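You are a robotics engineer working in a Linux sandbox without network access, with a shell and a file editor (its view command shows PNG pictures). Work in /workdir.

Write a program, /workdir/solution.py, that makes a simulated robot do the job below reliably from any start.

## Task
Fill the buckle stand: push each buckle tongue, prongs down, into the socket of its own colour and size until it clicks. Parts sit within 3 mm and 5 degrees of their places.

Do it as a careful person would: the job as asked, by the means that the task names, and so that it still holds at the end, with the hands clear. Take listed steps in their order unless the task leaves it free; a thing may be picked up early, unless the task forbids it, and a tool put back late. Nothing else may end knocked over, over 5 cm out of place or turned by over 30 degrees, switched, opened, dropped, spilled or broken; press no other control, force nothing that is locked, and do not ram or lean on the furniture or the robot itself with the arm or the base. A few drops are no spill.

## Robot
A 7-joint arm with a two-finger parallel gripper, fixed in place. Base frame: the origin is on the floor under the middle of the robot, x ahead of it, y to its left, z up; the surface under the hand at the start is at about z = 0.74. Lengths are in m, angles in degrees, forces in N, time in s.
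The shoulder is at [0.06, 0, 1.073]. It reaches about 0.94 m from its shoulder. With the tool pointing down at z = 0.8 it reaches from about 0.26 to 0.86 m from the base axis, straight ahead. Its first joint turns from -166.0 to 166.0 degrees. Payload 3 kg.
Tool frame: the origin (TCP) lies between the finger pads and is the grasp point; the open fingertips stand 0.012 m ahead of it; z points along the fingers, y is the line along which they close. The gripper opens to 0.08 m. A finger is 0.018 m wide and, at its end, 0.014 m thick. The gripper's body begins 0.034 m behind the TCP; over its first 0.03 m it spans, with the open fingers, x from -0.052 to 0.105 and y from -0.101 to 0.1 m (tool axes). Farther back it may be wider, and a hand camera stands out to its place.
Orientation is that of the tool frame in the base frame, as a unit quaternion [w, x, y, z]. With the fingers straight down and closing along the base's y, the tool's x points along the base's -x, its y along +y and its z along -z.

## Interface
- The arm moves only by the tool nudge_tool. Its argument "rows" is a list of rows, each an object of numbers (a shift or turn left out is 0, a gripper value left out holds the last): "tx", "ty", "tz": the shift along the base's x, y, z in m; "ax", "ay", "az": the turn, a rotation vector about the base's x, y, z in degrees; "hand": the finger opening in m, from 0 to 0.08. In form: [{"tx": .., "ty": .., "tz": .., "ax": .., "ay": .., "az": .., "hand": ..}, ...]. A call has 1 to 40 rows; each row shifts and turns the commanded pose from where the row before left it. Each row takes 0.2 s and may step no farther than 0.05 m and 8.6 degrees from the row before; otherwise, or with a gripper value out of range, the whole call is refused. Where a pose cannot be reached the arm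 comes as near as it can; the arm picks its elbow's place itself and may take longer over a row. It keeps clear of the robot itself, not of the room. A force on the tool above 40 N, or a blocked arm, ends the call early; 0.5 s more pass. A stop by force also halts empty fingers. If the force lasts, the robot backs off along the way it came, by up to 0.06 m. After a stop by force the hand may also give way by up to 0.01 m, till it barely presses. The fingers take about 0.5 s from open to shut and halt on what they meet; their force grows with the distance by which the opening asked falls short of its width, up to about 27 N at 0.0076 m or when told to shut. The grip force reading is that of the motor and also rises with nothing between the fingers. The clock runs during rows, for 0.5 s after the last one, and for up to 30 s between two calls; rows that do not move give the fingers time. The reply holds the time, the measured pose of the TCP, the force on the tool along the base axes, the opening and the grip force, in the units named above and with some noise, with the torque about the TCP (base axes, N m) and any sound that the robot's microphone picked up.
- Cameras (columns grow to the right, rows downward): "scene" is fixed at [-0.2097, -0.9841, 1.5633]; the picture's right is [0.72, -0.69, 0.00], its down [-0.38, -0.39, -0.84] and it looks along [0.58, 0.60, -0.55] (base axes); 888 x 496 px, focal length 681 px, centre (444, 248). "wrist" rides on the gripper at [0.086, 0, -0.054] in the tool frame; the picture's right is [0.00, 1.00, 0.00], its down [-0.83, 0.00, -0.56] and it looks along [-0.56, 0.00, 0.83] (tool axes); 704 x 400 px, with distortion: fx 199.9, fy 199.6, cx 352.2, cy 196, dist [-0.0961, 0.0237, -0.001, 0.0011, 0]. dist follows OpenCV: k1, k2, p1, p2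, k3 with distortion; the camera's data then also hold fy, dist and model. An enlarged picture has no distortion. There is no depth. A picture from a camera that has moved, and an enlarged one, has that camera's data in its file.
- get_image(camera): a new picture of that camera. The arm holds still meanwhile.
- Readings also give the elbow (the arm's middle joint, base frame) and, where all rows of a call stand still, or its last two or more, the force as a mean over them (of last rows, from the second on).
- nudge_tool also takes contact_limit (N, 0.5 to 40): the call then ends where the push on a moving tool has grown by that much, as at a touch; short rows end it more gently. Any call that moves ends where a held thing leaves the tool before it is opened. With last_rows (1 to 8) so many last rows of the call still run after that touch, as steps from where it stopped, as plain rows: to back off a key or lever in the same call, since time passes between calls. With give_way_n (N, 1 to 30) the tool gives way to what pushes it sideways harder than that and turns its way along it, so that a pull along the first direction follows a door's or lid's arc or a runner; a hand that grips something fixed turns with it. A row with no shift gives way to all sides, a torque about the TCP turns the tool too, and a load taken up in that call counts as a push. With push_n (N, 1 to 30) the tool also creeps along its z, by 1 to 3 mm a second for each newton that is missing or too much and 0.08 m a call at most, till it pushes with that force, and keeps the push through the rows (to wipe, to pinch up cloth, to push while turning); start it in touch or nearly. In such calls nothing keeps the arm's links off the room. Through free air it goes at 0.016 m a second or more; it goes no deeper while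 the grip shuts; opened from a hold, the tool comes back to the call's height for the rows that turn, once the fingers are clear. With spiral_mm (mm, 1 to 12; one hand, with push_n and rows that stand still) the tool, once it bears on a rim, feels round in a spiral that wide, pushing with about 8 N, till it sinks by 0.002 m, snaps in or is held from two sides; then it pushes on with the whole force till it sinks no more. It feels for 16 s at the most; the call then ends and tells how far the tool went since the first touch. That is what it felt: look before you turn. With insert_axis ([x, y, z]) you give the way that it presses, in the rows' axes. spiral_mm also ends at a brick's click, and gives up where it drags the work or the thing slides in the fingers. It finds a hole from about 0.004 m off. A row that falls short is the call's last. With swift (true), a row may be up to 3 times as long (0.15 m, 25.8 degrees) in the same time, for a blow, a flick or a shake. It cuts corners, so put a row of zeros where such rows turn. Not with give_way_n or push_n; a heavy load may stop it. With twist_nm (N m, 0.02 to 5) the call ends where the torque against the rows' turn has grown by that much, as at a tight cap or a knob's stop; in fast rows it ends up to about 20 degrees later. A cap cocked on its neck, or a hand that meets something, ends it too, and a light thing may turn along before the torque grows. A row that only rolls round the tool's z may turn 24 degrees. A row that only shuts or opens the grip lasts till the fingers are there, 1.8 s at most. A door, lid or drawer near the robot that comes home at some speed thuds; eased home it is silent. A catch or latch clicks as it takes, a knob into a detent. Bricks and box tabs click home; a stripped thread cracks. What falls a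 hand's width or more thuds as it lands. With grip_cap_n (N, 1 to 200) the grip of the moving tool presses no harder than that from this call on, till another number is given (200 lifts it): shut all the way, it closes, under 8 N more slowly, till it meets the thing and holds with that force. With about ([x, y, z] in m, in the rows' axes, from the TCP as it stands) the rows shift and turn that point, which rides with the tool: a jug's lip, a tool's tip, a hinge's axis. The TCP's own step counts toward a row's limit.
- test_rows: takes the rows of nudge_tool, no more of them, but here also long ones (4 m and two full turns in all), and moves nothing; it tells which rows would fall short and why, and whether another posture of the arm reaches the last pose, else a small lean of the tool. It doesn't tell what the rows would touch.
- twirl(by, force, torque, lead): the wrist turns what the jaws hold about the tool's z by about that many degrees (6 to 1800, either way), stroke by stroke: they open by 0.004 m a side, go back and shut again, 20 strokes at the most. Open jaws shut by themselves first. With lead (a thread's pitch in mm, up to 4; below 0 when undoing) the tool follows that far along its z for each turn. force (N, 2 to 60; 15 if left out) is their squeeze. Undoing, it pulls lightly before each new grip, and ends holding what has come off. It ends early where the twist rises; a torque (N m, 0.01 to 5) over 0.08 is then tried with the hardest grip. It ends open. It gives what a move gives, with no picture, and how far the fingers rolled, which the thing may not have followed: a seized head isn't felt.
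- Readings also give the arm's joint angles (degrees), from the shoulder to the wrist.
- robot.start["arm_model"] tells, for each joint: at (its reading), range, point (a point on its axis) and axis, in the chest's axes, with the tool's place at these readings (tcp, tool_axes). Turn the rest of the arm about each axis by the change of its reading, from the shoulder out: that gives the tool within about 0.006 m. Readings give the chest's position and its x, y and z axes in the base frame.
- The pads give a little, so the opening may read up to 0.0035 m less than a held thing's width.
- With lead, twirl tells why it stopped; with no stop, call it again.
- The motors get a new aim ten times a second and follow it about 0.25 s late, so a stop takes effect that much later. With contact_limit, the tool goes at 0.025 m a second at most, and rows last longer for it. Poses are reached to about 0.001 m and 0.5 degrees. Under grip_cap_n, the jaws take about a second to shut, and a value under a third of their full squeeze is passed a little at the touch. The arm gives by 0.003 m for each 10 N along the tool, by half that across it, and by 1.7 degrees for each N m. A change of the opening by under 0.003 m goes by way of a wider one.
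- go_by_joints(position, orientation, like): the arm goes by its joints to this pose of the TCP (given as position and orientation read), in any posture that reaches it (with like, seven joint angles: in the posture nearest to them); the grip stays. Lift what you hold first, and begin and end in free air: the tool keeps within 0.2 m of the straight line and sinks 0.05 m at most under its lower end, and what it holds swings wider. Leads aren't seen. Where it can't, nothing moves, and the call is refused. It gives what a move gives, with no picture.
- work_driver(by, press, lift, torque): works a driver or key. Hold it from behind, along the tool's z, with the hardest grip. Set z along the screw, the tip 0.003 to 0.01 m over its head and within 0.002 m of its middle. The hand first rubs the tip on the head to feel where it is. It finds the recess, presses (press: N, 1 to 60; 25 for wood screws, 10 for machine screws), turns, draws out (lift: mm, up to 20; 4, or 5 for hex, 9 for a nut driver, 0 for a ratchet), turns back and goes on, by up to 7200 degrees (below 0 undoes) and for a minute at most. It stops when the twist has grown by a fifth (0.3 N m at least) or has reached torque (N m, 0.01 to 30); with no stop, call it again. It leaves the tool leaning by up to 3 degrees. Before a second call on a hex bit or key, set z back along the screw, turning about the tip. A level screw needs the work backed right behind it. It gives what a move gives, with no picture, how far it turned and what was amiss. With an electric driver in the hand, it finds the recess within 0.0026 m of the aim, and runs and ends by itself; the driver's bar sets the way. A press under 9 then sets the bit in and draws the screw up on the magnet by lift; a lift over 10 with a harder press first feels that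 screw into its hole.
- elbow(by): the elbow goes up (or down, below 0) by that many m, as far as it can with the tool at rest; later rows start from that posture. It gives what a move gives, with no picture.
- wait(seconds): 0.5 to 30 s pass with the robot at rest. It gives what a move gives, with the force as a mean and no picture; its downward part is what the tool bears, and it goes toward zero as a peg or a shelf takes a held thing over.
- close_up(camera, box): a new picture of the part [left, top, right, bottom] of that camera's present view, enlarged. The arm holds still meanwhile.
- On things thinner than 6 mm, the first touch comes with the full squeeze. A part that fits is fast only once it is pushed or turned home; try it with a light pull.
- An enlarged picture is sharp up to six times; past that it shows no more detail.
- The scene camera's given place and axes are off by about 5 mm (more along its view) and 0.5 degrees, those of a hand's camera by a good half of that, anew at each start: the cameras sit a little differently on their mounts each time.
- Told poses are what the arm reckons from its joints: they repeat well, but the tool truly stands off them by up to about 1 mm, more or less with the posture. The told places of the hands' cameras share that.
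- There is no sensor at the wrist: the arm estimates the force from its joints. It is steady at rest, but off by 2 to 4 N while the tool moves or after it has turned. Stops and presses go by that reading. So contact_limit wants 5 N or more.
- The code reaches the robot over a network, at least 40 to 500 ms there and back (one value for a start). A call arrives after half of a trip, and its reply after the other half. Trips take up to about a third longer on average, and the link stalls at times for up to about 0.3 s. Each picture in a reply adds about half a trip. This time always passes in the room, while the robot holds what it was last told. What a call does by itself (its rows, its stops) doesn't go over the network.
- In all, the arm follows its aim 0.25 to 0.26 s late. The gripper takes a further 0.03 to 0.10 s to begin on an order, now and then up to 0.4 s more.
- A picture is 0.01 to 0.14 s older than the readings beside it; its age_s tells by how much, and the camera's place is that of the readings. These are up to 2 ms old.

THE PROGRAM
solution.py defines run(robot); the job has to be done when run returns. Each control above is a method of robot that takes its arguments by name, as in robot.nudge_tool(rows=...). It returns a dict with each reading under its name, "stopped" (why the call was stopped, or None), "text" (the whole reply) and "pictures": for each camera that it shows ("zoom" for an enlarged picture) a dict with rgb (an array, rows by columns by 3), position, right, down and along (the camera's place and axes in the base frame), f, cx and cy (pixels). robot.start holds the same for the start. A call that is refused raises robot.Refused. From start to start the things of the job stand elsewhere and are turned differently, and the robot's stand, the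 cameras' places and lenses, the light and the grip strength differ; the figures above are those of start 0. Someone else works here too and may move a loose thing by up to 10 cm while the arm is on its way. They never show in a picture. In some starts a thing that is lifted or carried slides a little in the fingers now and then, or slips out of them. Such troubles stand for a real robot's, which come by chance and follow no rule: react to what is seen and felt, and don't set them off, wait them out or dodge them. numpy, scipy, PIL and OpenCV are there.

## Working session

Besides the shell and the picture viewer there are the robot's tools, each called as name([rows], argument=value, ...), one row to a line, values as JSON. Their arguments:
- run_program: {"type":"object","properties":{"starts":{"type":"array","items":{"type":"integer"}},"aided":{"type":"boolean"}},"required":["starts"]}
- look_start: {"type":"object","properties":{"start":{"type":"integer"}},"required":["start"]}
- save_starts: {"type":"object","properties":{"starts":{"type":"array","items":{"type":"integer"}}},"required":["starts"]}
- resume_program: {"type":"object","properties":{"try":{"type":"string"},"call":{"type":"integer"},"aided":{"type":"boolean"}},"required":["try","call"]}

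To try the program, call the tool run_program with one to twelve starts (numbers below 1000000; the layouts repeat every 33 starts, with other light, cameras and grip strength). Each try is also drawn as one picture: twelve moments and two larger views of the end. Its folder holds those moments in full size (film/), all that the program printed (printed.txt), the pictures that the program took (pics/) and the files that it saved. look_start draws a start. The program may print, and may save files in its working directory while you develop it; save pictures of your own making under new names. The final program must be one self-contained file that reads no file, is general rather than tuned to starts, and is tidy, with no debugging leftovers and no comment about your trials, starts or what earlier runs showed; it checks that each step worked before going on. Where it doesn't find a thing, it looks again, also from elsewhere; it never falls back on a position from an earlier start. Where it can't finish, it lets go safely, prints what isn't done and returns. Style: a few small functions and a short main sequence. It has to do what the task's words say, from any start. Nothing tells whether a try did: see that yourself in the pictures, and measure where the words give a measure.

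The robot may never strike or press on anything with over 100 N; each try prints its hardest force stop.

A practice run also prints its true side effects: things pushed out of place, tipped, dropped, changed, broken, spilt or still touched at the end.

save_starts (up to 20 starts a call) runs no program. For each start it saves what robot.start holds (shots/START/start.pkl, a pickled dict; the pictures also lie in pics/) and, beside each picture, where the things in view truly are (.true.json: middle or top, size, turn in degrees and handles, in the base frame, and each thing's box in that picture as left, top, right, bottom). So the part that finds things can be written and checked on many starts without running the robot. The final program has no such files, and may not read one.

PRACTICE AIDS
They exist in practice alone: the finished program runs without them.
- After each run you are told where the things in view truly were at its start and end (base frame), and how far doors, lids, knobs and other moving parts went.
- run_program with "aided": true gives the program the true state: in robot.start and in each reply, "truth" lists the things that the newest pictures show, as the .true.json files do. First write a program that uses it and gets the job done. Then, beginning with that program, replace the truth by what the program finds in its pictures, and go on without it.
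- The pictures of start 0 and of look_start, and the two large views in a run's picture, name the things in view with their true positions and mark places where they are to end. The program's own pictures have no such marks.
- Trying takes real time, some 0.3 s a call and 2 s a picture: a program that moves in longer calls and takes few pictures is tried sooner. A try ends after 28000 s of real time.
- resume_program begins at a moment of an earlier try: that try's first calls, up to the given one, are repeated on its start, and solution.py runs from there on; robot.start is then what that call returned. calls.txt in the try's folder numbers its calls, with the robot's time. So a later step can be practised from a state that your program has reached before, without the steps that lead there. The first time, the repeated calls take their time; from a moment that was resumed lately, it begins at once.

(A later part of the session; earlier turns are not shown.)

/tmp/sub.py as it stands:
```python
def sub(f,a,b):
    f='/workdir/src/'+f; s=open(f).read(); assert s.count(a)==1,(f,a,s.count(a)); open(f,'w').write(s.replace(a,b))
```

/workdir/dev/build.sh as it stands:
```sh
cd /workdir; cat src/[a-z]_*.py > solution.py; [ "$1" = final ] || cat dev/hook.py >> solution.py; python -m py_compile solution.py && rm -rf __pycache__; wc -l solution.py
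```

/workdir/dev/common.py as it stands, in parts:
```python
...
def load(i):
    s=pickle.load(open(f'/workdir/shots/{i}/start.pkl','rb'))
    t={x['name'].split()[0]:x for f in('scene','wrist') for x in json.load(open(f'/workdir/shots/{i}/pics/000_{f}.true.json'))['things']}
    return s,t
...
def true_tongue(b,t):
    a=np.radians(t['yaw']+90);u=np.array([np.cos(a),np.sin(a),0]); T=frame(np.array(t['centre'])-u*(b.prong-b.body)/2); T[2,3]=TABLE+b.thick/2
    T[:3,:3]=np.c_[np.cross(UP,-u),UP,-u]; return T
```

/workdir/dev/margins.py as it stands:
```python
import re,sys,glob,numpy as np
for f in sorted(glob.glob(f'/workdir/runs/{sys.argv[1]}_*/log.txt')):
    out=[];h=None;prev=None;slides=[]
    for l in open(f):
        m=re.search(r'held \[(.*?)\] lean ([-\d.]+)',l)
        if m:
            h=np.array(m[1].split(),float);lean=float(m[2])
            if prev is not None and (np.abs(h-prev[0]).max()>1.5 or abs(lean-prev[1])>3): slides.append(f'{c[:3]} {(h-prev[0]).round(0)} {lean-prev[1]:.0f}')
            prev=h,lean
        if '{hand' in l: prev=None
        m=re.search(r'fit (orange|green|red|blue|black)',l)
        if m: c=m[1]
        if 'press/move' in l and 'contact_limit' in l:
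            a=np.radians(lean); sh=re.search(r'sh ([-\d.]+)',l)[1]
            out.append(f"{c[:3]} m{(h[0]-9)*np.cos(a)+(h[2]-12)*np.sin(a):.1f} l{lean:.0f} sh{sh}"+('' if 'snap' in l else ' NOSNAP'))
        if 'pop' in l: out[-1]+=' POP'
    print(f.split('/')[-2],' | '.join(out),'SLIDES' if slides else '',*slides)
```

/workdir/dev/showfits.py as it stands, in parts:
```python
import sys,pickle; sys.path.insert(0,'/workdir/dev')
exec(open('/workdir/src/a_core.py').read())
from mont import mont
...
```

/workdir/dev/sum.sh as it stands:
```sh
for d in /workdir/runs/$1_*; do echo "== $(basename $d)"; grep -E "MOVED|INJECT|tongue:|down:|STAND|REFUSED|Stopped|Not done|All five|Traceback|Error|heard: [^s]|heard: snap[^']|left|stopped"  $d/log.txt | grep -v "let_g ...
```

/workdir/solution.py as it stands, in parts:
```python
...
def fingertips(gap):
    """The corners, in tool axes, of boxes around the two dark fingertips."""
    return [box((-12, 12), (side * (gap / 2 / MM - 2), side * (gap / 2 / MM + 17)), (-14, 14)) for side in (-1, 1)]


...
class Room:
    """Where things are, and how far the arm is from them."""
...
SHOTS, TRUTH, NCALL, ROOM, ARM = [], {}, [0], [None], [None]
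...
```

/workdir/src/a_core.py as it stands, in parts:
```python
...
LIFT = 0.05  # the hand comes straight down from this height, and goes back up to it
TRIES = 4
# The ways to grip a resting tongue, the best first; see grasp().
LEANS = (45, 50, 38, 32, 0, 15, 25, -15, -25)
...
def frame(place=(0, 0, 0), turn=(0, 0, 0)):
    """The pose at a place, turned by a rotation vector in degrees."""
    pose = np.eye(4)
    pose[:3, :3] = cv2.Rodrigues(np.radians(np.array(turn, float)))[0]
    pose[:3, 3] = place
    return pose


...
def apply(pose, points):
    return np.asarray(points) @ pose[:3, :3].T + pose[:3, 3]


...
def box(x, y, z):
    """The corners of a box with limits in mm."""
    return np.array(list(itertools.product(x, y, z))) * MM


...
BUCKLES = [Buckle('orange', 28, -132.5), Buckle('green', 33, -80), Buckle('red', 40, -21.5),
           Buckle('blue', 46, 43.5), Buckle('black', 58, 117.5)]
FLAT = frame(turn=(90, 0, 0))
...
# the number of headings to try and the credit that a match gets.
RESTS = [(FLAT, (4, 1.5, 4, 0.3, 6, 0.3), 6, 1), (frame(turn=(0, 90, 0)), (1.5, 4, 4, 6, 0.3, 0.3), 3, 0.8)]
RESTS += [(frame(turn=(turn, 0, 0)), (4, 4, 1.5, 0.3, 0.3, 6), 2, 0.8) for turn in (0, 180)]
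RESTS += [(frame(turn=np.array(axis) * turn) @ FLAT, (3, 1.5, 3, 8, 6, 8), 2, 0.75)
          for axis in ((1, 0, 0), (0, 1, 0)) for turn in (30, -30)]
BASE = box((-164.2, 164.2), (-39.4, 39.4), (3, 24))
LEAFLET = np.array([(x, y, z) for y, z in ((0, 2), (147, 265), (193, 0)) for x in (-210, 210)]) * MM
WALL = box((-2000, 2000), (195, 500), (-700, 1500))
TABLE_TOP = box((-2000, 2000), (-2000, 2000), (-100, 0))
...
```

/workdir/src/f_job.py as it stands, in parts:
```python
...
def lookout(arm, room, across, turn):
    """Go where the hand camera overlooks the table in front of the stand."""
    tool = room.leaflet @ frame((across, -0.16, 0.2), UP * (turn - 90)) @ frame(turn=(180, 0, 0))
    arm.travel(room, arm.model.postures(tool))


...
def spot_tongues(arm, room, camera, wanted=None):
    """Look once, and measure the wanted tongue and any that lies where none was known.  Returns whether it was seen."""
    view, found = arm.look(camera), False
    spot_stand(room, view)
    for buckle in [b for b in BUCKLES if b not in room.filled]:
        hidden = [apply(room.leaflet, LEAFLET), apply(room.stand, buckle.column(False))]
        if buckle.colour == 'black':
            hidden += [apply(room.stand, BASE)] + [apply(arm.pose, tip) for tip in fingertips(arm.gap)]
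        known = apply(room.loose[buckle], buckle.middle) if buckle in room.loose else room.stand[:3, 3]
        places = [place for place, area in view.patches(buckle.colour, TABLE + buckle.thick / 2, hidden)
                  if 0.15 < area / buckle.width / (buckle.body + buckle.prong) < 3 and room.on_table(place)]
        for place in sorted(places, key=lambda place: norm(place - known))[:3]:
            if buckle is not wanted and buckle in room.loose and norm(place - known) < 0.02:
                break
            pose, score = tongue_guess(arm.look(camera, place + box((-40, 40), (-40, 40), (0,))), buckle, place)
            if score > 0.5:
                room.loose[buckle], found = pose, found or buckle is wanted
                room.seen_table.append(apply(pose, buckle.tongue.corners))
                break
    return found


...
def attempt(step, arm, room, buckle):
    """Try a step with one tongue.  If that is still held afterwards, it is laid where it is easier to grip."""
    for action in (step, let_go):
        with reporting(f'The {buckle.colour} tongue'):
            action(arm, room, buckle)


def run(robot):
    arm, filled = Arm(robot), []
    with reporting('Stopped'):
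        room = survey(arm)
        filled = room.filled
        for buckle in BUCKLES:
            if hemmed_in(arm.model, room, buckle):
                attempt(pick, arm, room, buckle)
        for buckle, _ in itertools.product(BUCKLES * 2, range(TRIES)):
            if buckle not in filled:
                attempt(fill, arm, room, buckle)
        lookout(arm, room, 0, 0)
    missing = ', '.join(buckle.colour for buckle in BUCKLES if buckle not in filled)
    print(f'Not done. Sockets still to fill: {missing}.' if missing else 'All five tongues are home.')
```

View /workdir/dev/t.png

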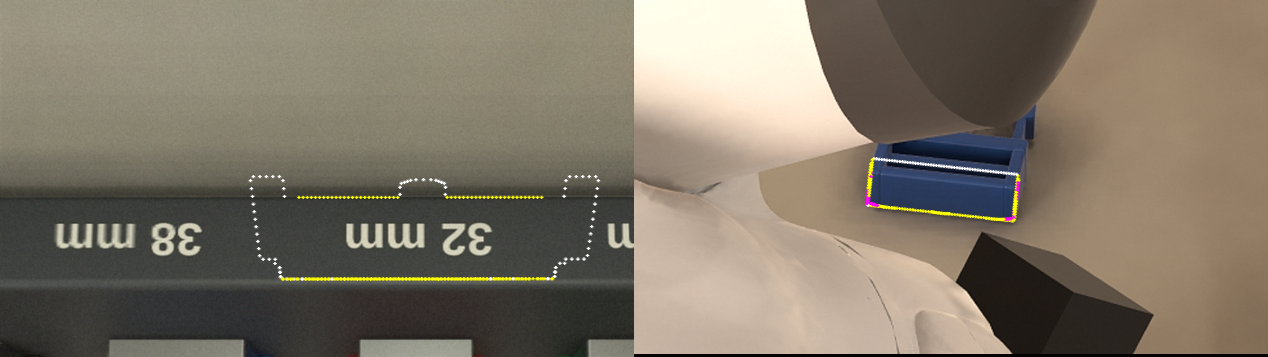

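```bash
cd /workdir; python - <<'E'
exec(open('/tmp/sub.py').read())
sub('a_core.py','''(1.5, 4, 4, 6, 0.3, 0.3), 3, 0.8)]
RESTS += [(frame(turn=(turn, 0, 0)), (4, 4, 1.5, 0.3, 0.3, 6), 2, 0.8) for turn in (0, 180)]
RESTS += [(frame(turn=np.array(axis) * turn) @ FLAT, (3, 1.5, 3, 8, 6, 8), 2, 0.75)''','''(1.5, 4, 4, 6, 0.3, 0.3), 3, 0.75)]
RESTS += [(frame(turn=(turn, 0, 0)), (4, 4, 1.5, 0.3, 0.3, 6), 2, 0.75) for turn in (0, 180)]
RESTS += [(frame(turn=np.array(axis) * turn) @ FLAT, (3, 1.5, 3, 8, 6, 8), 2, 0.7)''')
sub('f_job.py','''        if buckle.colour == 'black':
            hidden += [apply(room.stand, BASE)] + [apply(arm.pose, tip) for tip in fingertips(arm.gap)]
''','''        if buckle.colour == 'black':
            hidden += [apply(room.stand, SHADED_BASE)] + [apply(arm.pose, tip) for tip in fingertips(arm.gap)]
''')
sub('a_core.py','''BASE = box((-164.2, 164.2), (-39.4, 39.4), (3, 24))
''','''BASE = box((-164.2, 164.2), (-39.4, 39.4), (3, 24))
SHADED_BASE = box((-169, 169), (-44, 44), (0, 25))
''')
sub('f_job.py','''        for buckle, _ in itertools.product(BUCKLES * 2, range(TRIES)):
            if buckle not in filled:
                attempt(fill, arm, room, buckle)
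        lookout(arm, room, 0, 0)
''','''        for _ in range(ROUNDS):
            for buckle, _ in itertools.product(BUCKLES, range(TRIES)):
                if buckle not in filled:
                    attempt(fill, arm, room, buckle)
            lookout(arm, room, 0, 0)
            if len(filled) == len(BUCKLES):
                break
''')
sub('a_core.py','TRIES = 4\n','ROUNDS, TRIES = 2, 4\n')
E
cat > dev/resume_tail.py <<'E'


# ======== resume in the middle of a job
class _Late:
    def __init__(s, real):
        s.real, s.Refused = real, real.Refused
        s.start = dict(real.start); s.start['arm_model'] = MODEL
        s.start['pictures'] = {c: real.get_image(camera=c)['pictures'][c] for c in ('scene', 'wrist')}
    def __getattr__(s, n): return getattr(s.real, n)
def survey(arm):
    ARM[0] = arm; room = ROOM[0] = Room(np.array(STAND), np.array(LEAF)); arm.offsets = {k: np.array(v) for k, v in OFFS.items()}
    room.filled += [b for b in BUCKLES if b.colour in DONE_]; room.seen_table = [np.array(SEEN)]
    spot_tongues(arm, room, 'scene'); return room
_run2 = run
def run(robot): _run2(_Late(robot))
E
cat > dev/mkresume.py <<'E'
exec(open('/workdir/dev/common.py').read())
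run,done=sys.argv[1],sys.argv[2]; s,t=load(int(run.split('start')[1])%33); st,lf,o=pickle.load(open(f'runs/{run}/room.pkl','rb'))
seen=np.vstack([apply(true_tongue(b,t[b.colour]),b.tongue.corners)[::20] for b in BUCKLES if b.colour in t])
open('solution.py','a').write(open('dev/resume_tail.py').read()+f"MODEL={json.loads(json.dumps(s['arm_model'],default=lambda a:a.tolist()))}\nSTAND={st.tolist()}\nLEAF={lf.tolist()}\nOFFS={ {k:v.tolist() for k,v in o.items()} }\nDONE_={done!r}\nSEEN={seen.round(3).tolist()}\n")
E
bash dev/build.sh; python dev/mkresume.py 025_start2 "orange green red"; python -m py_compile solution.py; rm -rf __pycache__
```

```text
1123 solution.py
```

resume_program(try="025_start2", call=251, aided=true)

```text
start 2: the program ran to its end; ended at 467 s after 95 calls; force stops 0; side effects: none; picture: runs/026_start2/film.png
truly, at the start (base frame, m): buckle stand middle [0.275, -0.54, 0.781], turned -140.0 degrees; orange buckle tongue middle [-0.017, -0.63, 0.746], turned -131.0 degrees; green buckle tongue middle [0.351, -0.281, 0.746], turned -128.0 degrees; red buckle tongue middle [0.109, -0.828, 0.747], turned 175.0 degrees; blue buckle tongue middle [0.465, -0.343, 0.747], turned -105.0 degrees; black buckle tongue middle [0.197, -0.397, 0.748], turned -146.0 degrees; leaflet middle [0.397, -0.67, 0.873], turned -134.0 degrees
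truly, at the end (base frame, m): buckle stand middle [0.275, -0.539, 0.781], turned -140.0 degrees; orange buckle tongue middle [0.377, -0.454, 0.805], turned 40.0 degrees; green buckle tongue middle [0.337, -0.488, 0.807], turned -140.0 degrees; red buckle tongue middle [0.292, -0.525, 0.81], turned 40.0 degrees; blue buckle tongue middle [0.242, -0.567, 0.812], turned 40.0 degrees; black buckle tongue middle [0.186, -0.615, 0.817], turned 40.0 degrees; leaflet middle [0.397, -0.67, 0.873], turned -134.0 degrees
All five tongues are home.
```

```bash
cd /workdir; bash dev/build.sh; python dev/mkresume.py 024_start8 "orange green red"
```

```text
1123 solution.py
```

resume_program(try="024_start8", call=186, aided=true)

```text
start 8: the program ran to its end; ended at 401 s after 102 calls; force stops 0; side effects: none; picture: runs/027_start8/film.png
truly, at the start (base frame, m): buckle stand middle [0.538, 0.34, 0.781], turned -40.0 degrees; orange buckle tongue middle [0.649, -0.032, 0.746], turned -32.0 degrees; green buckle tongue middle [0.34, 0.473, 0.746], turned -76.0 degrees; red buckle tongue middle [0.772, 0.081, 0.747], turned -99.0 degrees; blue buckle tongue middle [0.378, 0.595, 0.747], turned -60.0 degrees; black buckle tongue middle [0.55, 0.141, 0.748], turned -55.0 degrees
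truly, at the end (base frame, m): buckle stand middle [0.538, 0.34, 0.781], turned -40.0 degrees; orange buckle tongue middle [0.436, 0.425, 0.805], turned 141.0 degrees; green buckle tongue middle [0.477, 0.392, 0.807], turned 140.0 degrees; red buckle tongue middle [0.521, 0.354, 0.81], turned 140.0 degrees; blue buckle tongue middle [0.571, 0.312, 0.812], turned 140.0 degrees; black buckle tongue middle [0.628, 0.265, 0.817], turned 140.0 degrees; leaflet middle [0.739, 0.401, 0.873], turned -43.0 degrees
All five tongues are home.
```

```bash
cd /workdir; bash dev/build.sh; python dev/mkresume.py 024_start20 ""
```

```text
1123 solution.py
```

resume_program(try="024_start20", call=43, aided=true)

```text
start 20: the program ran to its end; ended at 402 s after 217 calls; force stops 0; side effects: none; picture: runs/028_start20/film.png
truly, at the start (base frame, m): buckle stand middle [0.563, 0.562, 0.781], turned -43.0 degrees; orange buckle tongue middle [0.668, 0.272, 0.746], turned 8.0 degrees; green buckle tongue middle [0.275, 0.574, 0.746], turned -70.0 degrees; red buckle tongue middle [0.812, 0.331, 0.747], turned -56.0 degrees; blue buckle tongue middle [0.362, 0.716, 0.747], turned -16.0 degrees; black buckle tongue middle [0.481, 0.423, 0.748], turned -17.0 degrees
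truly, at the end (base frame, m): buckle stand middle [0.563, 0.562, 0.781], turned -43.0 degrees; orange buckle tongue middle [0.466, 0.654, 0.805], turned -43.0 degrees; green buckle tongue middle [0.504, 0.618, 0.807], turned 137.0 degrees; red buckle tongue middle [0.547, 0.577, 0.81], turned 137.0 degrees; blue buckle tongue middle [0.594, 0.533, 0.812], turned 137.0 degrees; black buckle tongue middle [0.648, 0.482, 0.817], turned 137.0 degrees; leaflet middle [0.671, 0.69, 0.873], turned -43.0 degrees
All five tongues are home.
```

```bash
cd /workdir; cp -r src /tmp/src_v4; bash dev/build.sh
```

```text
1123 solution.py
```

run_program(starts=[114,118,122,123,124,125,126,127,128,129,130,132])

```text
start 114: the program ran to its end; ended at 345 s after 215 calls; force stops 0; side effects: none; picture: runs/029_start114/film.png
truly, at the start (base frame, m): buckle stand middle [0.626, 0.197, 0.781], turned -51.0 degrees; orange buckle tongue middle [0.719, -0.032, 0.746], turned -47.0 degrees; green buckle tongue middle [0.259, 0.434, 0.746], turned -93.0 degrees; red buckle tongue middle [0.604, 0.032, 0.747], turned -97.0 degrees; blue buckle tongue middle [0.381, 0.518, 0.747], turned -37.0 degrees; black buckle tongue middle [0.417, 0.249, 0.748], turned -57.0 degrees
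truly, at the end (base frame, m): buckle stand middle [0.626, 0.197, 0.781], turned -51.0 degrees; orange buckle tongue middle [0.542, 0.3, 0.805], turned 130.0 degrees; green buckle tongue middle [0.575, 0.259, 0.807], turned 129.0 degrees; red buckle tongue middle [0.612, 0.214, 0.81], turned 129.0 degrees; blue buckle tongue middle [0.653, 0.163, 0.812], turned 129.0 degrees; black buckle tongue middle [0.699, 0.106, 0.817], turned 129.0 degrees; leaflet middle [0.724, 0.353, 0.873], turned -44.0 degrees
All five tongues are home.

start 118: the program ran to its end; ended at 447 s after 430 calls; force stops 0; side effects: none; picture: runs/029_start118/film.png
truly, at the start (base frame, m): buckle stand middle [0.343, 0.634, 0.781], turned -10.0 degrees; orange buckle tongue middle [0.596, 0.465, 0.746], turned 38.0 degrees; green buckle tongue middle [0.107, 0.568, 0.746], turned -50.0 degrees; red buckle tongue middle [0.589, 0.616, 0.747], turned -4.0 degrees; blue buckle tongue middle [0.03, 0.617, 0.747], turned -17.0 degrees; black buckle tongue middle [0.228, 0.46, 0.748], turned -36.0 degrees
truly, at the end (base frame, m): buckle stand middle [0.343, 0.634, 0.781], turned -10.0 degrees; orange buckle tongue middle [0.212, 0.657, 0.805], turned 170.0 degrees; green buckle tongue middle [0.264, 0.648, 0.807], turned 169.0 degrees; red buckle tongue middle [0.321, 0.637, 0.81], turned 170.0 degrees; blue buckle tongue middle [0.385, 0.626, 0.812], turned 170.0 degrees; black buckle tongue middle [0.458, 0.613, 0.817], turned 170.0 degrees; leaflet middle [0.28, 0.829, 0.873], turned 0.0 degrees
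All five tongues are home.

start 122: the program ran to its end; ended at 312 s after 219 calls; force stops 0; side effects: none; picture: runs/029_start122/film.png
truly, at the start (base frame, m): buckle stand middle [0.659, 0.217, 0.781], turned -51.0 degrees; orange buckle tongue middle [0.876, -0.039, 0.746], turned -32.0 degrees; green buckle tongue middle [0.463, 0.429, 0.746], turned -74.0 degrees; red buckle tongue middle [0.872, 0.044, 0.747], turned -60.0 degrees; blue buckle tongue middle [0.58, 0.467, 0.747], turned -35.0 degrees; black buckle tongue middle [0.664, 0.024, 0.748], turned -52.0 degrees
truly, at the end (base frame, m): buckle stand middle [0.659, 0.217, 0.781], turned -51.0 degrees; orange buckle tongue middle [0.576, 0.321, 0.805], turned 128.0 degrees; green buckle tongue middle [0.609, 0.28, 0.807], turned 129.0 degrees; red buckle tongue middle [0.645, 0.234, 0.81], turned 129.0 degrees; blue buckle tongue middle [0.686, 0.184, 0.812], turned 129.0 degrees; black buckle tongue middle [0.732, 0.126, 0.817], turned 129.0 degrees; leaflet middle [0.861, 0.303, 0.873], turned -44.0 degrees
All five tongues are home.

start 123: the program ran to its end; ended at 375 s after 254 calls; force stops 0; side effects: none; picture: runs/029_start123/film.png
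truly, at the start (base frame, m): buckle stand middle [0.56, 0.478, 0.781], turned -36.0 degrees; orange buckle tongue middle [0.818, 0.197, 0.746], turned -55.0 degrees; green buckle tongue middle [0.305, 0.559, 0.746], turned -79.0 degrees; red buckle tongue middle [0.695, 0.209, 0.747], turned -101.0 degrees; blue buckle tongue middle [0.396, 0.681, 0.747], turned -27.0 degrees; black buckle tongue middle [0.492, 0.33, 0.748], turned -17.0 degrees
truly, at the end (base frame, m): buckle stand middle [0.56, 0.478, 0.781], turned -36.0 degrees; orange buckle tongue middle [0.452, 0.556, 0.805], turned 144.0 degrees; green buckle tongue middle [0.494, 0.525, 0.807], turned 145.0 degrees; red buckle tongue middle [0.542, 0.491, 0.81], turned 144.0 degrees; blue buckle tongue middle [0.595, 0.453, 0.812], turned 145.0 degrees; black buckle tongue middle [0.655, 0.409, 0.817], turned 144.0 degrees; leaflet middle [0.744, 0.553, 0.873], turned -44.0 degrees
All five tongues are home.

start 124: the program ran to its end; ended at 318 s after 209 calls; force stops 0; side effects: none; picture: runs/029_start124/film.png
truly, at the start (base frame, m): buckle stand middle [0.62, -0.154, 0.781], turned -88.0 degrees; orange buckle tongue middle [0.607, -0.374, 0.746], turned -79.0 degrees; green buckle tongue middle [0.551, 0.097, 0.746], turned -109.0 degrees; red buckle tongue middle [0.645, -0.467, 0.747], turned -144.0 degrees; blue buckle tongue middle [0.637, 0.158, 0.747], turned -96.0 degrees; black buckle tongue middle [0.498, -0.12, 0.748], turned -66.0 degrees
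truly, at the end (base frame, m): buckle stand middle [0.62, -0.154, 0.781], turned -88.0 degrees; orange buckle tongue middle [0.616, -0.021, 0.805], turned 92.0 degrees; green buckle tongue middle [0.618, -0.074, 0.807], turned 92.0 degrees; red buckle tongue middle [0.619, -0.132, 0.81], turned 92.0 degrees; blue buckle tongue middle [0.621, -0.197, 0.812], turned 92.0 degrees; black buckle tongue middle [0.624, -0.271, 0.817], turned 92.0 degrees; leaflet middle [0.797, -0.162, 0.873], turned -86.0 degrees
All five tongues are home.

start 125: the program ran to its end; ended at 313 s after 230 calls; force stops 0; side effects: none; picture: runs/029_start125/film.png
truly, at the start (base frame, m): buckle stand middle [0.624, -0.181, 0.781], turned 103.0 degrees; orange buckle tongue middle [0.495, -0.564, 0.746], turned -97.0 degrees; green buckle tongue middle [0.571, 0.1, 0.746], turned -73.0 degrees; red buckle tongue middle [0.641, -0.429, 0.747], turned -124.0 degrees; blue buckle tongue middle [0.662, 0.096, 0.747], turned -80.0 degrees; black buckle tongue middle [0.476, -0.193, 0.748], turned -112.0 degrees
truly, at the end (base frame, m): buckle stand middle [0.624, -0.181, 0.781], turned 103.0 degrees; orange buckle tongue middle [0.655, -0.31, 0.805], turned 103.0 degrees; green buckle tongue middle [0.643, -0.259, 0.807], turned 103.0 degrees; red buckle tongue middle [0.629, -0.202, 0.81], turned 103.0 degrees; blue buckle tongue middle [0.614, -0.139, 0.812], turned 103.0 degrees; black buckle tongue middle [0.597, -0.067, 0.817], turned 103.0 degrees; leaflet middle [0.829, -0.23, 0.873], turned -90.0 degrees
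All five tongues are home.

start 126: the program ran to its end; ended at 301 s after 233 calls; force stops 0; side effects: none; picture: runs/029_start126/film.png
truly, at the start (base frame, m): buckle stand middle [0.768, -0.23, 0.781], turned 80.0 degrees; orange buckle tongue middle [0.687, -0.539, 0.746], turned -42.0 degrees; green buckle tongue middle [0.746, 0.024, 0.746], turned -74.0 degrees; red buckle tongue middle [0.667, -0.453, 0.747], turned -129.0 degrees; blue buckle tongue middle [0.851, 0.008, 0.747], turned -48.0 degrees; black buckle tongue middle [0.619, -0.258, 0.748], turned -81.0 degrees
truly, at the end (base frame, m): buckle stand middle [0.768, -0.23, 0.781], turned 80.0 degrees; orange buckle tongue middle [0.745, -0.361, 0.805], turned 80.0 degrees; green buckle tongue middle [0.754, -0.309, 0.807], turned 80.0 degrees; red buckle tongue middle [0.764, -0.252, 0.81], turned 80.0 degrees; blue buckle tongue middle [0.776, -0.187, 0.812], turned 80.0 degrees; black buckle tongue middle [0.788, -0.115, 0.817], turned 80.0 degrees; leaflet middle [0.965, -0.269, 0.873], turned -90.0 degrees
All five tongues are home.

start 127: the program ran to its end; ended at 372 s after 267 calls; force stops 0; side effects: none; picture: runs/029_start127/film.png
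truly, at the start (base frame, m): buckle stand middle [0.425, 0.339, 0.781], turned -53.0 degrees; orange buckle tongue middle [0.454, 0.048, 0.746], turned 1.0 degrees; green buckle tongue middle [0.209, 0.379, 0.746], turned -62.0 degrees; red buckle tongue middle [0.617, 0.121, 0.747], turned -98.0 degrees; blue buckle tongue middle [0.217, 0.521, 0.747], turned -72.0 degrees; black buckle tongue middle [0.262, 0.258, 0.748], turned -38.0 degrees
truly, at the end (base frame, m): buckle stand middle [0.425, 0.338, 0.781], turned -53.0 degrees; orange buckle tongue middle [0.344, 0.444, 0.805], turned 127.0 degrees; green buckle tongue middle [0.376, 0.402, 0.807], turned 128.0 degrees; red buckle tongue middle [0.412, 0.356, 0.81], turned 127.0 degrees; blue buckle tongue middle [0.451, 0.304, 0.812], turned 128.0 degrees; black buckle tongue middle [0.496, 0.245, 0.817], turned 127.0 degrees; leaflet middle [0.581, 0.442, 0.873], turned -44.0 degrees
All five tongues are home.

start 128: the program ran to its end; ended at 301 s after 223 calls; force stops 0; side effects: none; picture: runs/029_start128/film.png
truly, at the start (base frame, m): buckle stand middle [0.222, -0.599, 0.781], turned -124.0 degrees; orange buckle tongue middle [-0.136, -0.715, 0.746], turned -90.0 degrees; green buckle tongue middle [0.356, -0.433, 0.746], turned -151.0 degrees; red buckle tongue middle [-0.004, -0.819, 0.747], turned -139.0 degrees; blue buckle tongue middle [0.502, -0.431, 0.747], turned -110.0 degrees; black buckle tongue middle [0.109, -0.519, 0.748], turned -157.0 degrees; leaflet middle [0.341, -0.748, 0.873], turned -135.0 degrees
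truly, at the end (base frame, m): buckle stand middle [0.222, -0.599, 0.781], turned -124.0 degrees; orange buckle tongue middle [0.297, -0.489, 0.805], turned 56.0 degrees; green buckle tongue middle [0.267, -0.532, 0.807], turned 55.0 degrees; red buckle tongue middle [0.235, -0.581, 0.81], turned 55.0 degrees; blue buckle tongue middle [0.198, -0.634, 0.812], turned 56.0 degrees; black buckle tongue middle [0.157, -0.696, 0.817], turned 56.0 degrees; leaflet middle [0.341, -0.748, 0.873], turned -135.0 degrees
All five tongues are home.

start 129: the program ran to its end; ended at 346 s after 243 calls; force stops 0; side effects: none; picture: runs/029_start129/film.png
truly, at the start (base frame, m): buckle stand middle [0.399, -0.528, 0.781], turned 45.0 degrees; orange buckle tongue middle [0.137, -0.719, 0.746], turned -135.0 degrees; green buckle tongue middle [0.354, -0.333, 0.746], turned -163.0 degrees; red buckle tongue middle [0.315, -0.832, 0.747], turned -162.0 degrees; blue buckle tongue middle [0.583, -0.343, 0.747], turned -113.0 degrees; black buckle tongue middle [0.177, -0.623, 0.748], turned -134.0 degrees
truly, at the end (base frame, m): buckle stand middle [0.398, -0.528, 0.781], turned 45.0 degrees; orange buckle tongue middle [0.304, -0.622, 0.805], turned 45.0 degrees; green buckle tongue middle [0.341, -0.585, 0.807], turned 45.0 degrees; red buckle tongue middle [0.383, -0.544, 0.81], turned 45.0 degrees; blue buckle tongue middle [0.429, -0.498, 0.812], turned 45.0 degrees; black buckle tongue middle [0.481, -0.445, 0.817], turned 45.0 degrees; leaflet middle [0.539, -0.671, 0.873], turned -133.0 degrees
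All five tongues are home.

start 130: the program ran to its end; ended at 286 s after 203 calls; force stops 0; side effects: none; picture: runs/029_start130/film.png
truly, at the start (base frame, m): buckle stand middle [0.689, -0.325, 0.781], turned 99.0 degrees; orange buckle tongue middle [0.577, -0.607, 0.746], turned -97.0 degrees; green buckle tongue middle [0.633, -0.083, 0.746], turned -91.0 degrees; red buckle tongue middle [0.654, -0.63, 0.747], turned -89.0 degrees; blue buckle tongue middle [0.735, 0.029, 0.747], turned -106.0 degrees; black buckle tongue middle [0.573, -0.232, 0.748], turned -85.0 degrees
truly, at the end (base frame, m): buckle stand middle [0.689, -0.325, 0.781], turned 99.0 degrees; orange buckle tongue middle [0.709, -0.457, 0.805], turned 99.0 degrees; green buckle tongue middle [0.701, -0.405, 0.807], turned 98.0 degrees; red buckle tongue middle [0.693, -0.347, 0.81], turned 98.0 degrees; blue buckle tongue middle [0.683, -0.283, 0.812], turned 98.0 degrees; black buckle tongue middle [0.672, -0.209, 0.817], turned 98.0 degrees; leaflet middle [0.879, -0.28, 0.873], turned -90.0 degrees
All five tongues are home.

start 132: the program ran to its end; ended at 278 s after 212 calls; force stops 0; side effects: none; picture: runs/029_start132/film.png
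truly, at the start (base frame, m): buckle stand middle [0.623, -0.315, 0.781], turned -91.0 degrees; orange buckle tongue middle [0.512, -0.464, 0.746], turned -72.0 degrees; green buckle tongue middle [0.586, 0.046, 0.746], turned -103.0 degrees; red buckle tongue middle [0.592, -0.586, 0.747], turned -121.0 degrees; blue buckle tongue middle [0.713, 0.017, 0.747], turned -51.0 degrees; black buckle tongue middle [0.477, -0.324, 0.748], turned -103.0 degrees
truly, at the end (base frame, m): buckle stand middle [0.623, -0.315, 0.781], turned -91.0 degrees; orange buckle tongue middle [0.624, -0.182, 0.805], turned 90.0 degrees; green buckle tongue middle [0.624, -0.235, 0.807], turned 90.0 degrees; red buckle tongue middle [0.623, -0.293, 0.81], turned 89.0 degrees; blue buckle tongue middle [0.622, -0.358, 0.812], turned 89.0 degrees; black buckle tongue middle [0.621, -0.432, 0.817], turned 89.0 degrees; leaflet middle [0.79, -0.362, 0.873], turned -91.0 degrees
All five tongues are home.
```

```bash
cd /workdir; python dev/margins.py 029; bash dev/sum.sh 029 200; grep -v "swing \[" runs/029_start118/log.txt | grep -E "guess|SURVEY|grip" | cut -c1-150 | head -90
```

```text
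029_start114 ora m5.9 l46 sh-0.1 | gre m7.6 l47 sh0.1 | red m6.9 l46 sh-0.1 | blu m7.0 l45 sh0.2 | bla m7.0 l42 sh0.0 SLIDES gre [-0. -0.  2.] 1
029_start118 ora m4.1 l46 sh0.8 | gre m3.3 l31 sh0.5 | red m3.3 l38 sh1.0 | blu m5.4 l45 sh0.7 | bla m5.5 l45 sh1.9 NOSNAP | bla m5.5 l45 sh0.9 
029_start122 ora m4.1 l45 sh1.8 | gre m4.4 l46 sh2.2 | red m4.5 l36 sh1.5 | blu m5.2 l32 sh1.7 | bla m5.6 l46 sh2.1 SLIDES red [-2. -0.  3.] 4
029_start123 ora m5.4 l46 sh-0.2 | gre m5.6 l46 sh0.1 POP | gre m5.6 l46 sh0.3 | red m7.2 l46 sh0.3 | blu m7.8 l45 sh0.4 | bla m7.1 l52 sh1.3 NOSNAP | bla m7.1 l52 sh0.7 SLIDES bla [-3.  0.  2.] 7
029_start124 ora m5.0 l46 sh1.2 | gre m4.0 l46 sh1.2 | red m4.4 l38 sh0.6 | blu m5.2 l46 sh1.5 | bla m6.2 l45 sh1.3 
029_start125 ora m5.2 l46 sh-0.3 | gre m6.1 l46 sh-0.0 | red m6.4 l46 sh0.3 | blu m7.2 l45 sh0.3 | bla m6.5 l38 sh0.2 
029_start126 ora m8.1 l45 sh0.7 | gre m6.7 l49 sh1.0 | red m7.8 l45 sh1.2 | blu m4.8 l45 sh0.8 | bla m10.2 l43 sh1.0 SLIDES ora [ 3. -0.  3.] -1 gre [-0. -0.  4.] 3 red [ 2. -0.  3.] -1 bla [ 4. -0.  3.] -2
029_start127 ora m5.4 l46 sh0.8 | gre m4.7 l48 sh0.9 | red m8.4 l47 sh0.4 | blu m7.4 l46 sh1.3 | bla m6.8 l45 sh0.3 SLIDES red [0. 0. 3.] 1 blu [0. 0. 2.] 1
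029_start128 ora m4.7 l31 sh-0.4 | gre m5.2 l46 sh0.5 POP | gre m5.1 l47 sh0.3 | red m5.5 l49 sh0.5 | blu m8.0 l52 sh0.9 | bla m6.3 l46 sh0.3 SLIDES red [-2. -0.  2.] 4 blu [-3.  0.  3.] 7
029_start129 ora m5.0 l46 sh0.4 | gre m6.5 l46 sh0.5 POP POP | gre m5.4 l47 sh0.4 | red m11.1 l53 sh0.7 | blu m7.0 l46 sh0.6 | bla m7.5 l45 sh0.7 
029_start130 ora m5.0 l45 sh0.3 | gre m5.3 l45 sh0.5 | red m10.0 l52 sh0.5 | blu m6.3 l45 sh0.1 | bla m12.7 l44 sh0.4 SLIDES red [0. 0. 5.] 4 bla [ 3. -0.  4.] -0
029_start132 ora m6.4 l46 sh-0.2 | gre m6.4 l46 sh0.1 | red m6.3 l38 sh-0.1 | blu m8.0 l46 sh0.4 | bla m7.9 l46 sh1.0 
== 029_start114
All five tongues are home.
== 029_start118
3 REFUSED [ 54 -19  50 140  26  60  80]
4 REFUSED [ 54 -29  56 139  31  63  87]
5 REFUSED [ 54 -33  60 139  34  64  91]
7 REFUSED [ 54 -29  56 139  31  63  87]
9 REFUSED [ 54 -19  50 140  26  60  80]
10 REFUSED [ 41 -41  59 138  43  74  73]
12 REFUSED [ 54 -19  50 140  26  60  80]
14 REFUSED [ 56  -5  34 135  16  57  66]
15 REFUSED [ 31 -51  50 134  48  89  55]
16 REFUSED [ 18 -74  58 133  64 105  50]
18 REFUSED [ 31 -51  50 134  48  89  55]
20 REFUSED [ 56  -5  34 135  16  57  66]
21 REFUSED [ 30 -51  49 134  48  90  54]
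23 REFUSED [ 56  -5  34 135  16  57  66]
25 REFUSED [ 60   6  21 127   6  52  52]
26 REFUSED [ 26 -44  54 125  46  80  43]
27 REFUSED [ 10 -69  70 124  66  95  38]
29 REFUSED [ 26 -44  54 125  46  80  43]
31 REFUSED [ 60   6  21 127   6  52  52]
32 REFUSED [ 33 -38  45 126  40  76  43]
34 REFUSED [ 60   6  21 127   6  52  52]
36 REFUSED [ 64  16  10 118  -4  46  37]
37 REFUSED [ 29 -34  43 122  38  73  30]
38 REFUSED [ 11 -59  59 125  58  87  27]
40 REFUSED [ 29 -34  43 122  38  73  30]
42 REFUSED [ 64  16  10 118  -4  46  37]
43 REFUSED [ 28 -38  26 119  39  82  33]
45 REFUSED [ 64  16  10 118  -4  46  37]
48 REFUSED [-14 -87  80 128  99  92   4]
49 REFUSED [-11 -89  78 123  91  94   9]
50 REFUSED [-10 -90  77 120  88  95  12]
52 REFUSED [-11 -89  78 123  91  94   9]
54 REFUSED [-14 -87  80 128  99  92   4]
56 REFUSED [-14 -87  80 128  99  92   4]
58 REFUSED [ 39  17  34 120  27  50  -7]
59 REFUSED [ 16 -36  56 122  61  70   4]
60 REFUSED [  4 -62  67 123  78  80   9]
62 REFUSED [ 16 -36  56 122  61  70   4]
64 REFUSED [ 39  17  34 120  27  50  -7]
65 REFUSED [ 14 -34  44 118  62  80   1]
67 REFUSED [ 39  17  34 120  27  50  -7]
69 REFUSED [ 63  18   6 114  -3  47 -18]
70 REFUSED [ 27 -32  35 117  47  76  -8]
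71 REFUSED [  9 -57  49 118  71  90  -3]
73 REFUSED [ 27 -32  35 117  47  76  -8]
75 REFUSED [ 63  18   6 114  -3  47 -18]
76 REFUSED [ 27 -25  21  95  42  77   8]
78 REFUSED [ 63  18   6 114  -3  47 -18]
82 REFUSED [ 12  21  77 136  40  12 -39]
83 REFUSED [  5 -30  79 125  58  46 -32]
84 REFUSED [  1 -56  80 120  67  62 -28]
86 REFUSED [  5 -30  79 125  58  46 -32]
88 REFUSED [ 12  21  77 136  40  12 -39]
89 REFUSED [  4 -28  75 128  62  46 -36]
91 REFUSED [ 12  21  77 136  40  12 -39]
93 REFUSED [ 31  22  42 115  10  54 -52]
94 REFUSED [ 13 -31  63 121  60  69 -48]
95 REFUSED [  4 -57  74 125  85  76 -46]
97 REFUSED [ 13 -31  63 121  60  69 -48]
99 REFUSED [ 31  22  42 115  10  54 -52]
100 REFUSED [ 13 -29  52 115  49  78 -51]
102 REFUSED [ 31  22  42 115  10  54 -52]
104 REFUSED [ 39  24  27 110 -14  50 -65]
105 REFUSED [ 15 -29  43 112  37  78 -60]
106 REFUSED [  3 -56  51 114  62  92 -57]
108 REFUSED [ 15 -29  43 112  37  78 -60]
110 REFUSED [ 39  24  27 110 -14  50 -65]
111 REFUSED [ 15 -27  34 103  33  80 -52]
113 REFUSED [ 39  24  27 110 -14  50 -65]
127 REFUSED [-15 -63  80 121  75  87 -47]
128 REFUSED [-11 -73  75 116  79  92 -59]
129 REFUSED [-10 -78  72 114  81  95 -66]
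131 REFUSED [-11 -73  75 116  79  92 -59]
133 REFUSED [-15 -63  80 121  75  87 -47]
134 REFUSED [-10 -71  72 101  81  92 -30]
136 REFUSED [-15 -63  80 121  75  87 -47]
138 REFUSED [ -1  12  69 136  66  34 -22]
139 REFUSED [  3 -34  69 126  75  65 -24]
140 REFUSED [  5 -58  69 121  79  80 -25]
142 REFUSED [  3 -34  69 126  75  65 -24]
144 REFUSED [ -1  12  69 136  66  34 -22]
145 REFUSED [  4 -34  65 128  81  61 -12]
147 REFUSED [ -1  12  69 136  66  34 -22]
149 REFUSED [ 18  32  28 113  55  69   4]
150 REFUSED [ 12 -30  43 121  81  81   9]
151 REFUSED [  8 -61  51 125  94  87  11]
153 REFUSED [ 12 -30  43 121  81  81   9]
155 REFUSED [ 18  32  28 113  55  69   4]
156 REFUSED [  7 -15  39  93  73  79  23]
158 REFUSED [ 18  32  28 113  55  69   4]
160 REFUSED [23 44 14 96 52 72 29]
161 REFUSED [ 19 -20  46 116  89  83  24]
162 REFUSED [ 17 -52  62 126 107  88  21]
164 REFUSED [ 19 -20  46 116  89  83  24]
166 REFUSED [23 44 14 96 52 72 29]
167 REFUSED [ 13 -12  38  94  83  79  35]
169 REFUSED [23 44 14 96 52 72 29]
171 REFUSED [28 55  2 77 48 66 54]
172 REFUSED [  9 -21  24 100  90  91  50]
173 REFUSED [  0 -59  35 112 111 103  49]
175 REFUSED [  9 -21  24 100  90  91  50]
177 REFUSED [28 55  2 77 48 66 54]
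178 REFUSED [10 -8 21 81 84 81 54]
180 REFUSED [28 55  2 77 48 66 54]
185 REFUSED [ -2 -65  46 100 101 106  53]
186 REFUSED [ -5 -69  44  94 110 101  53]
187 REFUSED [ -7 -71  42  91 114  98  53]
189 REFUSED [ -5 -69  44  94 110 101  53]
191 REFUSED [ -2 -65  46 100 101 106  53]
192 REFUSED [ -7 -67  44  88 110  99  54]
194 REFUSED [ -2 -65  46 100 101 106  53]
196 REFUSED [  4 -49  52 111  86 106  53]
197 REFUSED [ -4 -62  45  99 104 105  55]
198 REFUSED [ -8 -68  42  93 113 104  56]
200 REFUSED [ -4 -62  45  99 104 105  55]
202 REFUSED [  4 -49  52 111  86 106  53]
203 REFUSED [ -4 -61  45  98 104 104  55]
205 REFUSED [  4 -49  52 111  86 106  53]
207 REFUSED [ 10 -25  51 121  75  98  54]
208 REFUSED [ -2 -50  44 105 100 102  56]
209 REFUSED [ -7 -63  41  96 112 103  57]
211 REFUSED [ -2 -50  44 105 100 102  56]
213 REFUSED [ 10 -25  51 121  75  98  54]
214 REFUSED [ -2 -50  44 104 100 101  56]
216 REFUSED [ 10 -25  51 121  75  98  54]
218 REFUSED [ 18  -1  37 122  66  94  54]
219 REFUSED [  3 -38  38 105  95  99  56]
220 REFUSED [ -5 -56  38  96 110 102  57]
222 REFUSED [  3 -38  38 105  95  99  56]
224 REFUSED [ 18  -1  37 122  66  94  54]
225 REFUSED [  3 -37  37 104  95  99  56]
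227 REFUSED [ 18  -1  37 122  66  94  54]
229 REFUSED [ 23  16  24 116  60  93  54]
230 REFUSED [  5 -30  31 102  93  98  56]
231 REFUSED [ -4 -52  34  94 109 101  57]
233 REFUSED [  5 -30  31 102  93  98  56]
235 REFUSED [ 23  16  24 116  60  93  54]
All five tongues are home.
== 029_start122
All five tongues are home.
== 029_start123
85 t118 insert/push_h/press/move 1x{tz-0.001} p[0.4886 0.5171 0.8305] e[0. 0.1 1.1] F[-0.5 -0.2 1.7] g0.0323 q[ 86 44 -33 106 131 16 -112]  TIP [ -0.4  -0.7 -25.5] sh 1.2 Fy -0.5 ['heard: pop']
All five tongues are home.
== 029_start124
All five tongues are home.
== 029_start125
All five tongues are home.
== 029_start126
All five tongues are home.
== 029_start127
140 REFUSED [ 155   43  -80  158  149   14 -101]
142 REFUSED [ 155   43  -80  158  149   14 -101]
144 REFUSED [ 155   43  -80  158  149   14 -101]
All five tongues are home.
== 029_start128
94 t132 insert/push_h/press/move 4x{tx-0.0001, ty0.0001, tz0.0009, ax-0.0908, ay-0.1105} p[ 0.2598 -0.5279 0.8297] e[-0.1 0. 0.1] F[-1.2 0.2 0.2] g0.0323 q[ -86 25 16 127 111 21 -144]  TIP [ -0.1  -0.
All five tongues are home.
== 029_start129
92 t134 insert/push_h/releas/grip 1x{hand0.041} p[ 0.3344 -0.578 0.8297] e[0.1 0. 0.1] F[ 0.6 0. -0.7] g0.0408 q[ -51 34 -12 113 125 19 -132]   ['heard: pop']
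97 t142 insert/draw_o/move 8x{tz0.0046} p[ 0.3334 -0.5784 0.866 ] e[-0.8 -0.6 0.1] F[-0.2 -0.9 -2. ] g0.032 q[ -50 29 -12 116 118 17 -125]  TIP [-0.4  0.  10.1] sh 36.9 Fy 0.5 ['heard: pop']
All five tongues are home.
== 029_start130
All five tongues are home.
== 029_start132
All five tongues are home.
   117 wrist survey/survey/spot_t guess blue 0.97 at [0.0312 0.6164 0.7482] up [0. 1. 0.] yaw -16.7 
   118 wrist survey/survey/spot_t guess black 0.27 at [0.0408 0.9292 0.7621] up [0.   0.84 0.54] yaw 0.0 
   120 scene survey/survey/spot_t guess orange 0.95 at [0.5976 0.4679 0.7455] up [-0.  1.  0.] yaw 37.8 
   121 scene survey/survey/spot_t guess green 0.97 at [0.109  0.5706 0.7466] up [-0.  1.  0.] yaw -50.1 
   122 scene survey/survey/spot_t guess red 0.99 at [0.5903 0.6191 0.7459] up [-0.  1.  0.] yaw -3.7 
   123 scene survey/survey/spot_t guess black 0.75 at [0.2324 0.4615 0.7494] up [-0.  1.  0.] yaw -35.5 
SURVEY wrist [ 0.  -0.1  0.2] [-0.03  0.24  0.17] stand [0.3446 0.6347 0.74  ] [  0.    0.  -10.2] leaflet [0.2808 0.7315 0.74  ] true None ['blue', '
   125 scene pick/spot_t guess orange 0.94 at [0.5975 0.4681 0.7453] up [-0.  1.  0.] yaw 37.8 
126 t102 pick/grip 1x{hand0.0455} p[-0.067 0.5803 1.0797] e[-396.4 19.2 139.7] F[-2.2 -0.1 1. ] g0.0451 q[ -8 -83 69 112 83 98 -72]   
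   184 scene pick/find_t/spot_t guess orange 0.94 at [0.5975 0.4681 0.7453] up [-0.  1.  0.] yaw 37.8 
   242 wrist pick/find_t/spot_t guess orange 0.90 at [0.5978 0.4648 0.7473] up [ 0.  1. -0.] yaw 37.6 
   245 wrist pick/find_t/spot_t guess orange 0.92 at [0.5977 0.4649 0.7475] up [ 0.  1. -0.] yaw 37.5 
248 t196 pick/grip 1x{hand0.0} p[0.6095 0.449 0.756 ] e[-0.3 -0.1 -0.3] F[-1.1 0.7 -0.6] g0.0273 q[28 61 2 74 49 64 52]   
   249 wrist pick guess orange 0.98 at [0.5976 0.4652 0.7475] up [0. 1. 0.] yaw 37.6 
267 t218 insert/push_h/releas/grip 1x{hand0.036} p[0.2105 0.6492 0.8259] e[-0.1 0. -1.2] F[1.7 1.7 0.6] g0.0364 q[ 112 44 -32 106 134 15 -115]   
   270 scene pick/spot_t guess green 0.83 at [0.1092 0.5704 0.7468] up [-0.  1.  0.] yaw -50.1 
271 t224 pick/grip 1x{hand0.0505} p[0.2042 0.6148 0.8619] e[-0.5 -0.2 -1.2] F[0.9 0.7 0.8] g0.0504 q[ 116 35 -35 115 135 14 -118]   
   279 wrist pick/find_t/spot_t guess green 0.96 at [0.1074 0.57   0.748 ] up [-0.  1. -0.] yaw -50.2 
282 t241 pick/grip 1x{hand0.0} p[0.0921 0.5573 0.756 ] e[-0.2 -0.1 -0.4] F[-0.5 -0.5 -0.3] g0.0322 q[ 77 35 10 123 -94 27 -48]   
   283 wrist pick guess green 0.96 at [0.1068 0.5707 0.7481] up [-0.  1. -0.] yaw -50.1 
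303 t266 insert/push_h/releas/grip 1x{hand0.041} p[0.262 0.6395 0.8276] e[0. 0.2 0.1] F[-1.7 -1.3 -1.2] g0.0413 q[ 107 43 -35 112 159 32 -142]   
   306 scene pick/spot_t guess red 0.99 at [0.5902 0.6195 0.7456] up [-0.01  1.    0.  ] yaw -3.8 
307 t272 pick/grip 1x{hand0.0575} p[0.2543 0.5973 0.8522] e[-0.2 0.4 -0.7] F[-0.3 -2.3 -0.9] g0.0574 q[ 110 34 -37 122 158 34 -146]   
   317 wrist pick/find_t/spot_t guess red 0.85 at [0.5902 0.6172 0.7489] up [-0.  1. -0.] yaw -4.1 
320 t292 pick/grip 1x{hand0.0} p[0.5883 0.5956 0.7568] e[-0.3 0.3 0.3] F[-0.5 0.7 3.1] g0.0392 q[ 55 64 -10 73 74 30 85]   
   321 wrist pick guess red 0.90 at [0.5899 0.617  0.7487] up [-0.  1. -0.] yaw -4.2 
342 t320 insert/push_h/releas/grip 1x{hand0.048} p[0.3208 0.629 0.8319] e[ 0.8 -0.2 -0.4] F[ 0.6 -0.5 -1.4] g0.0483 q[ 91 40 -23 107 140 23 -135]   
   345 scene pick/spot_t guess blue 0.47 at [0.0303 0.6198 0.7471] up [-0.  1. -0.] yaw -17.1 
   348 scene pick/find_t/spot_t guess blue 0.48 at [0.03   0.6202 0.7468] up [-0.  1. -0.] yaw -17.1 
349 t333 pick/find_t/viewpo/grip 1x{hand0.08} p[0.3134 0.5902 0.8623] e[ 0.1 -0.4 -1.1] F[ 2.1 1. -2.5] g0.0801 q[ 92 31 -24 116 140 24 -138]   
   355 wrist pick/find_t/spot_t guess blue 0.96 at [0.0312 0.6175 0.7508] up [-0.  1. -0.] yaw -16.6 
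356 t344 pick/grip 1x{hand0.0635} p[0.2783 0.571 0.9396] e[ 0.9 -0.6 -0.4] F[ 1.8 0.4 -2.1] g0.063 q[ 90 21 -22 113 11 48 -27]   
   362 wrist pick/find_t/spot_t guess blue 1.00 at [0.0299 0.6182 0.7487] up [ 0.  1. -0.] yaw -16.9 
365 t357 pick/grip 1x{hand0.0} p[0.0232 0.5945 0.756 ] e[ 0.3 -0.7 -0.4] F[-1. 2.1 0. ] g0.0451 q[ 92 38 1 116 -140 23 -24]   
   366 wrist pick guess blue 0.99 at [0.0299 0.6185 0.749 ] up [ 0.  1. -0.] yaw -16.9 
388 t387 insert/push_h/releas/grip 1x{hand0.054} p[0.3842 0.6189 0.8372] e[ 0. 0.2 -0.9] F[-0.3 0.1 -1.3] g0.0542 q[ 74 40 -9 102 116 15 -122]   
   391 scene pick/spot_t guess black 0.72 at [0.2323 0.4616 0.7494] up [-0.  1.  0.] yaw -35.6 
392 t393 pick/grip 1x{hand0.0755} p[0.3781 0.5835 0.8723] e[ 0.3 -0.2 -0.9] F[-0.7 1.3 -0.9] g0.0752 q[ 73 31 -9 111 116 15 -124]   
   401 wrist pick/find_t/spot_t guess black 0.80 at [0.2286 0.4616 0.7495] up [ 0.  1. -0.] yaw -35.6 
404 t412 pick/grip 1x{hand0.0} p[0.2127 0.4401 0.7562] e[-0.2 0.3 -0.1] F[-1. -0.6 0.4] g0.057 q[ 57 27 14 142 -153 36 -16]   
   405 wrist pick guess black 0.79 at [0.2281 0.4628 0.7495] up [ 0.  1. -0.] yaw -35.8 
426 t441 insert/push_h/releas/grip 1x{hand0.066} p[0.4574 0.6058 0.8452] e[0. 0.1 0.2] F[ 2.3 1. -0.3] g0.0661 q[ 63 41 -4 98 101 17 -114]   
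```

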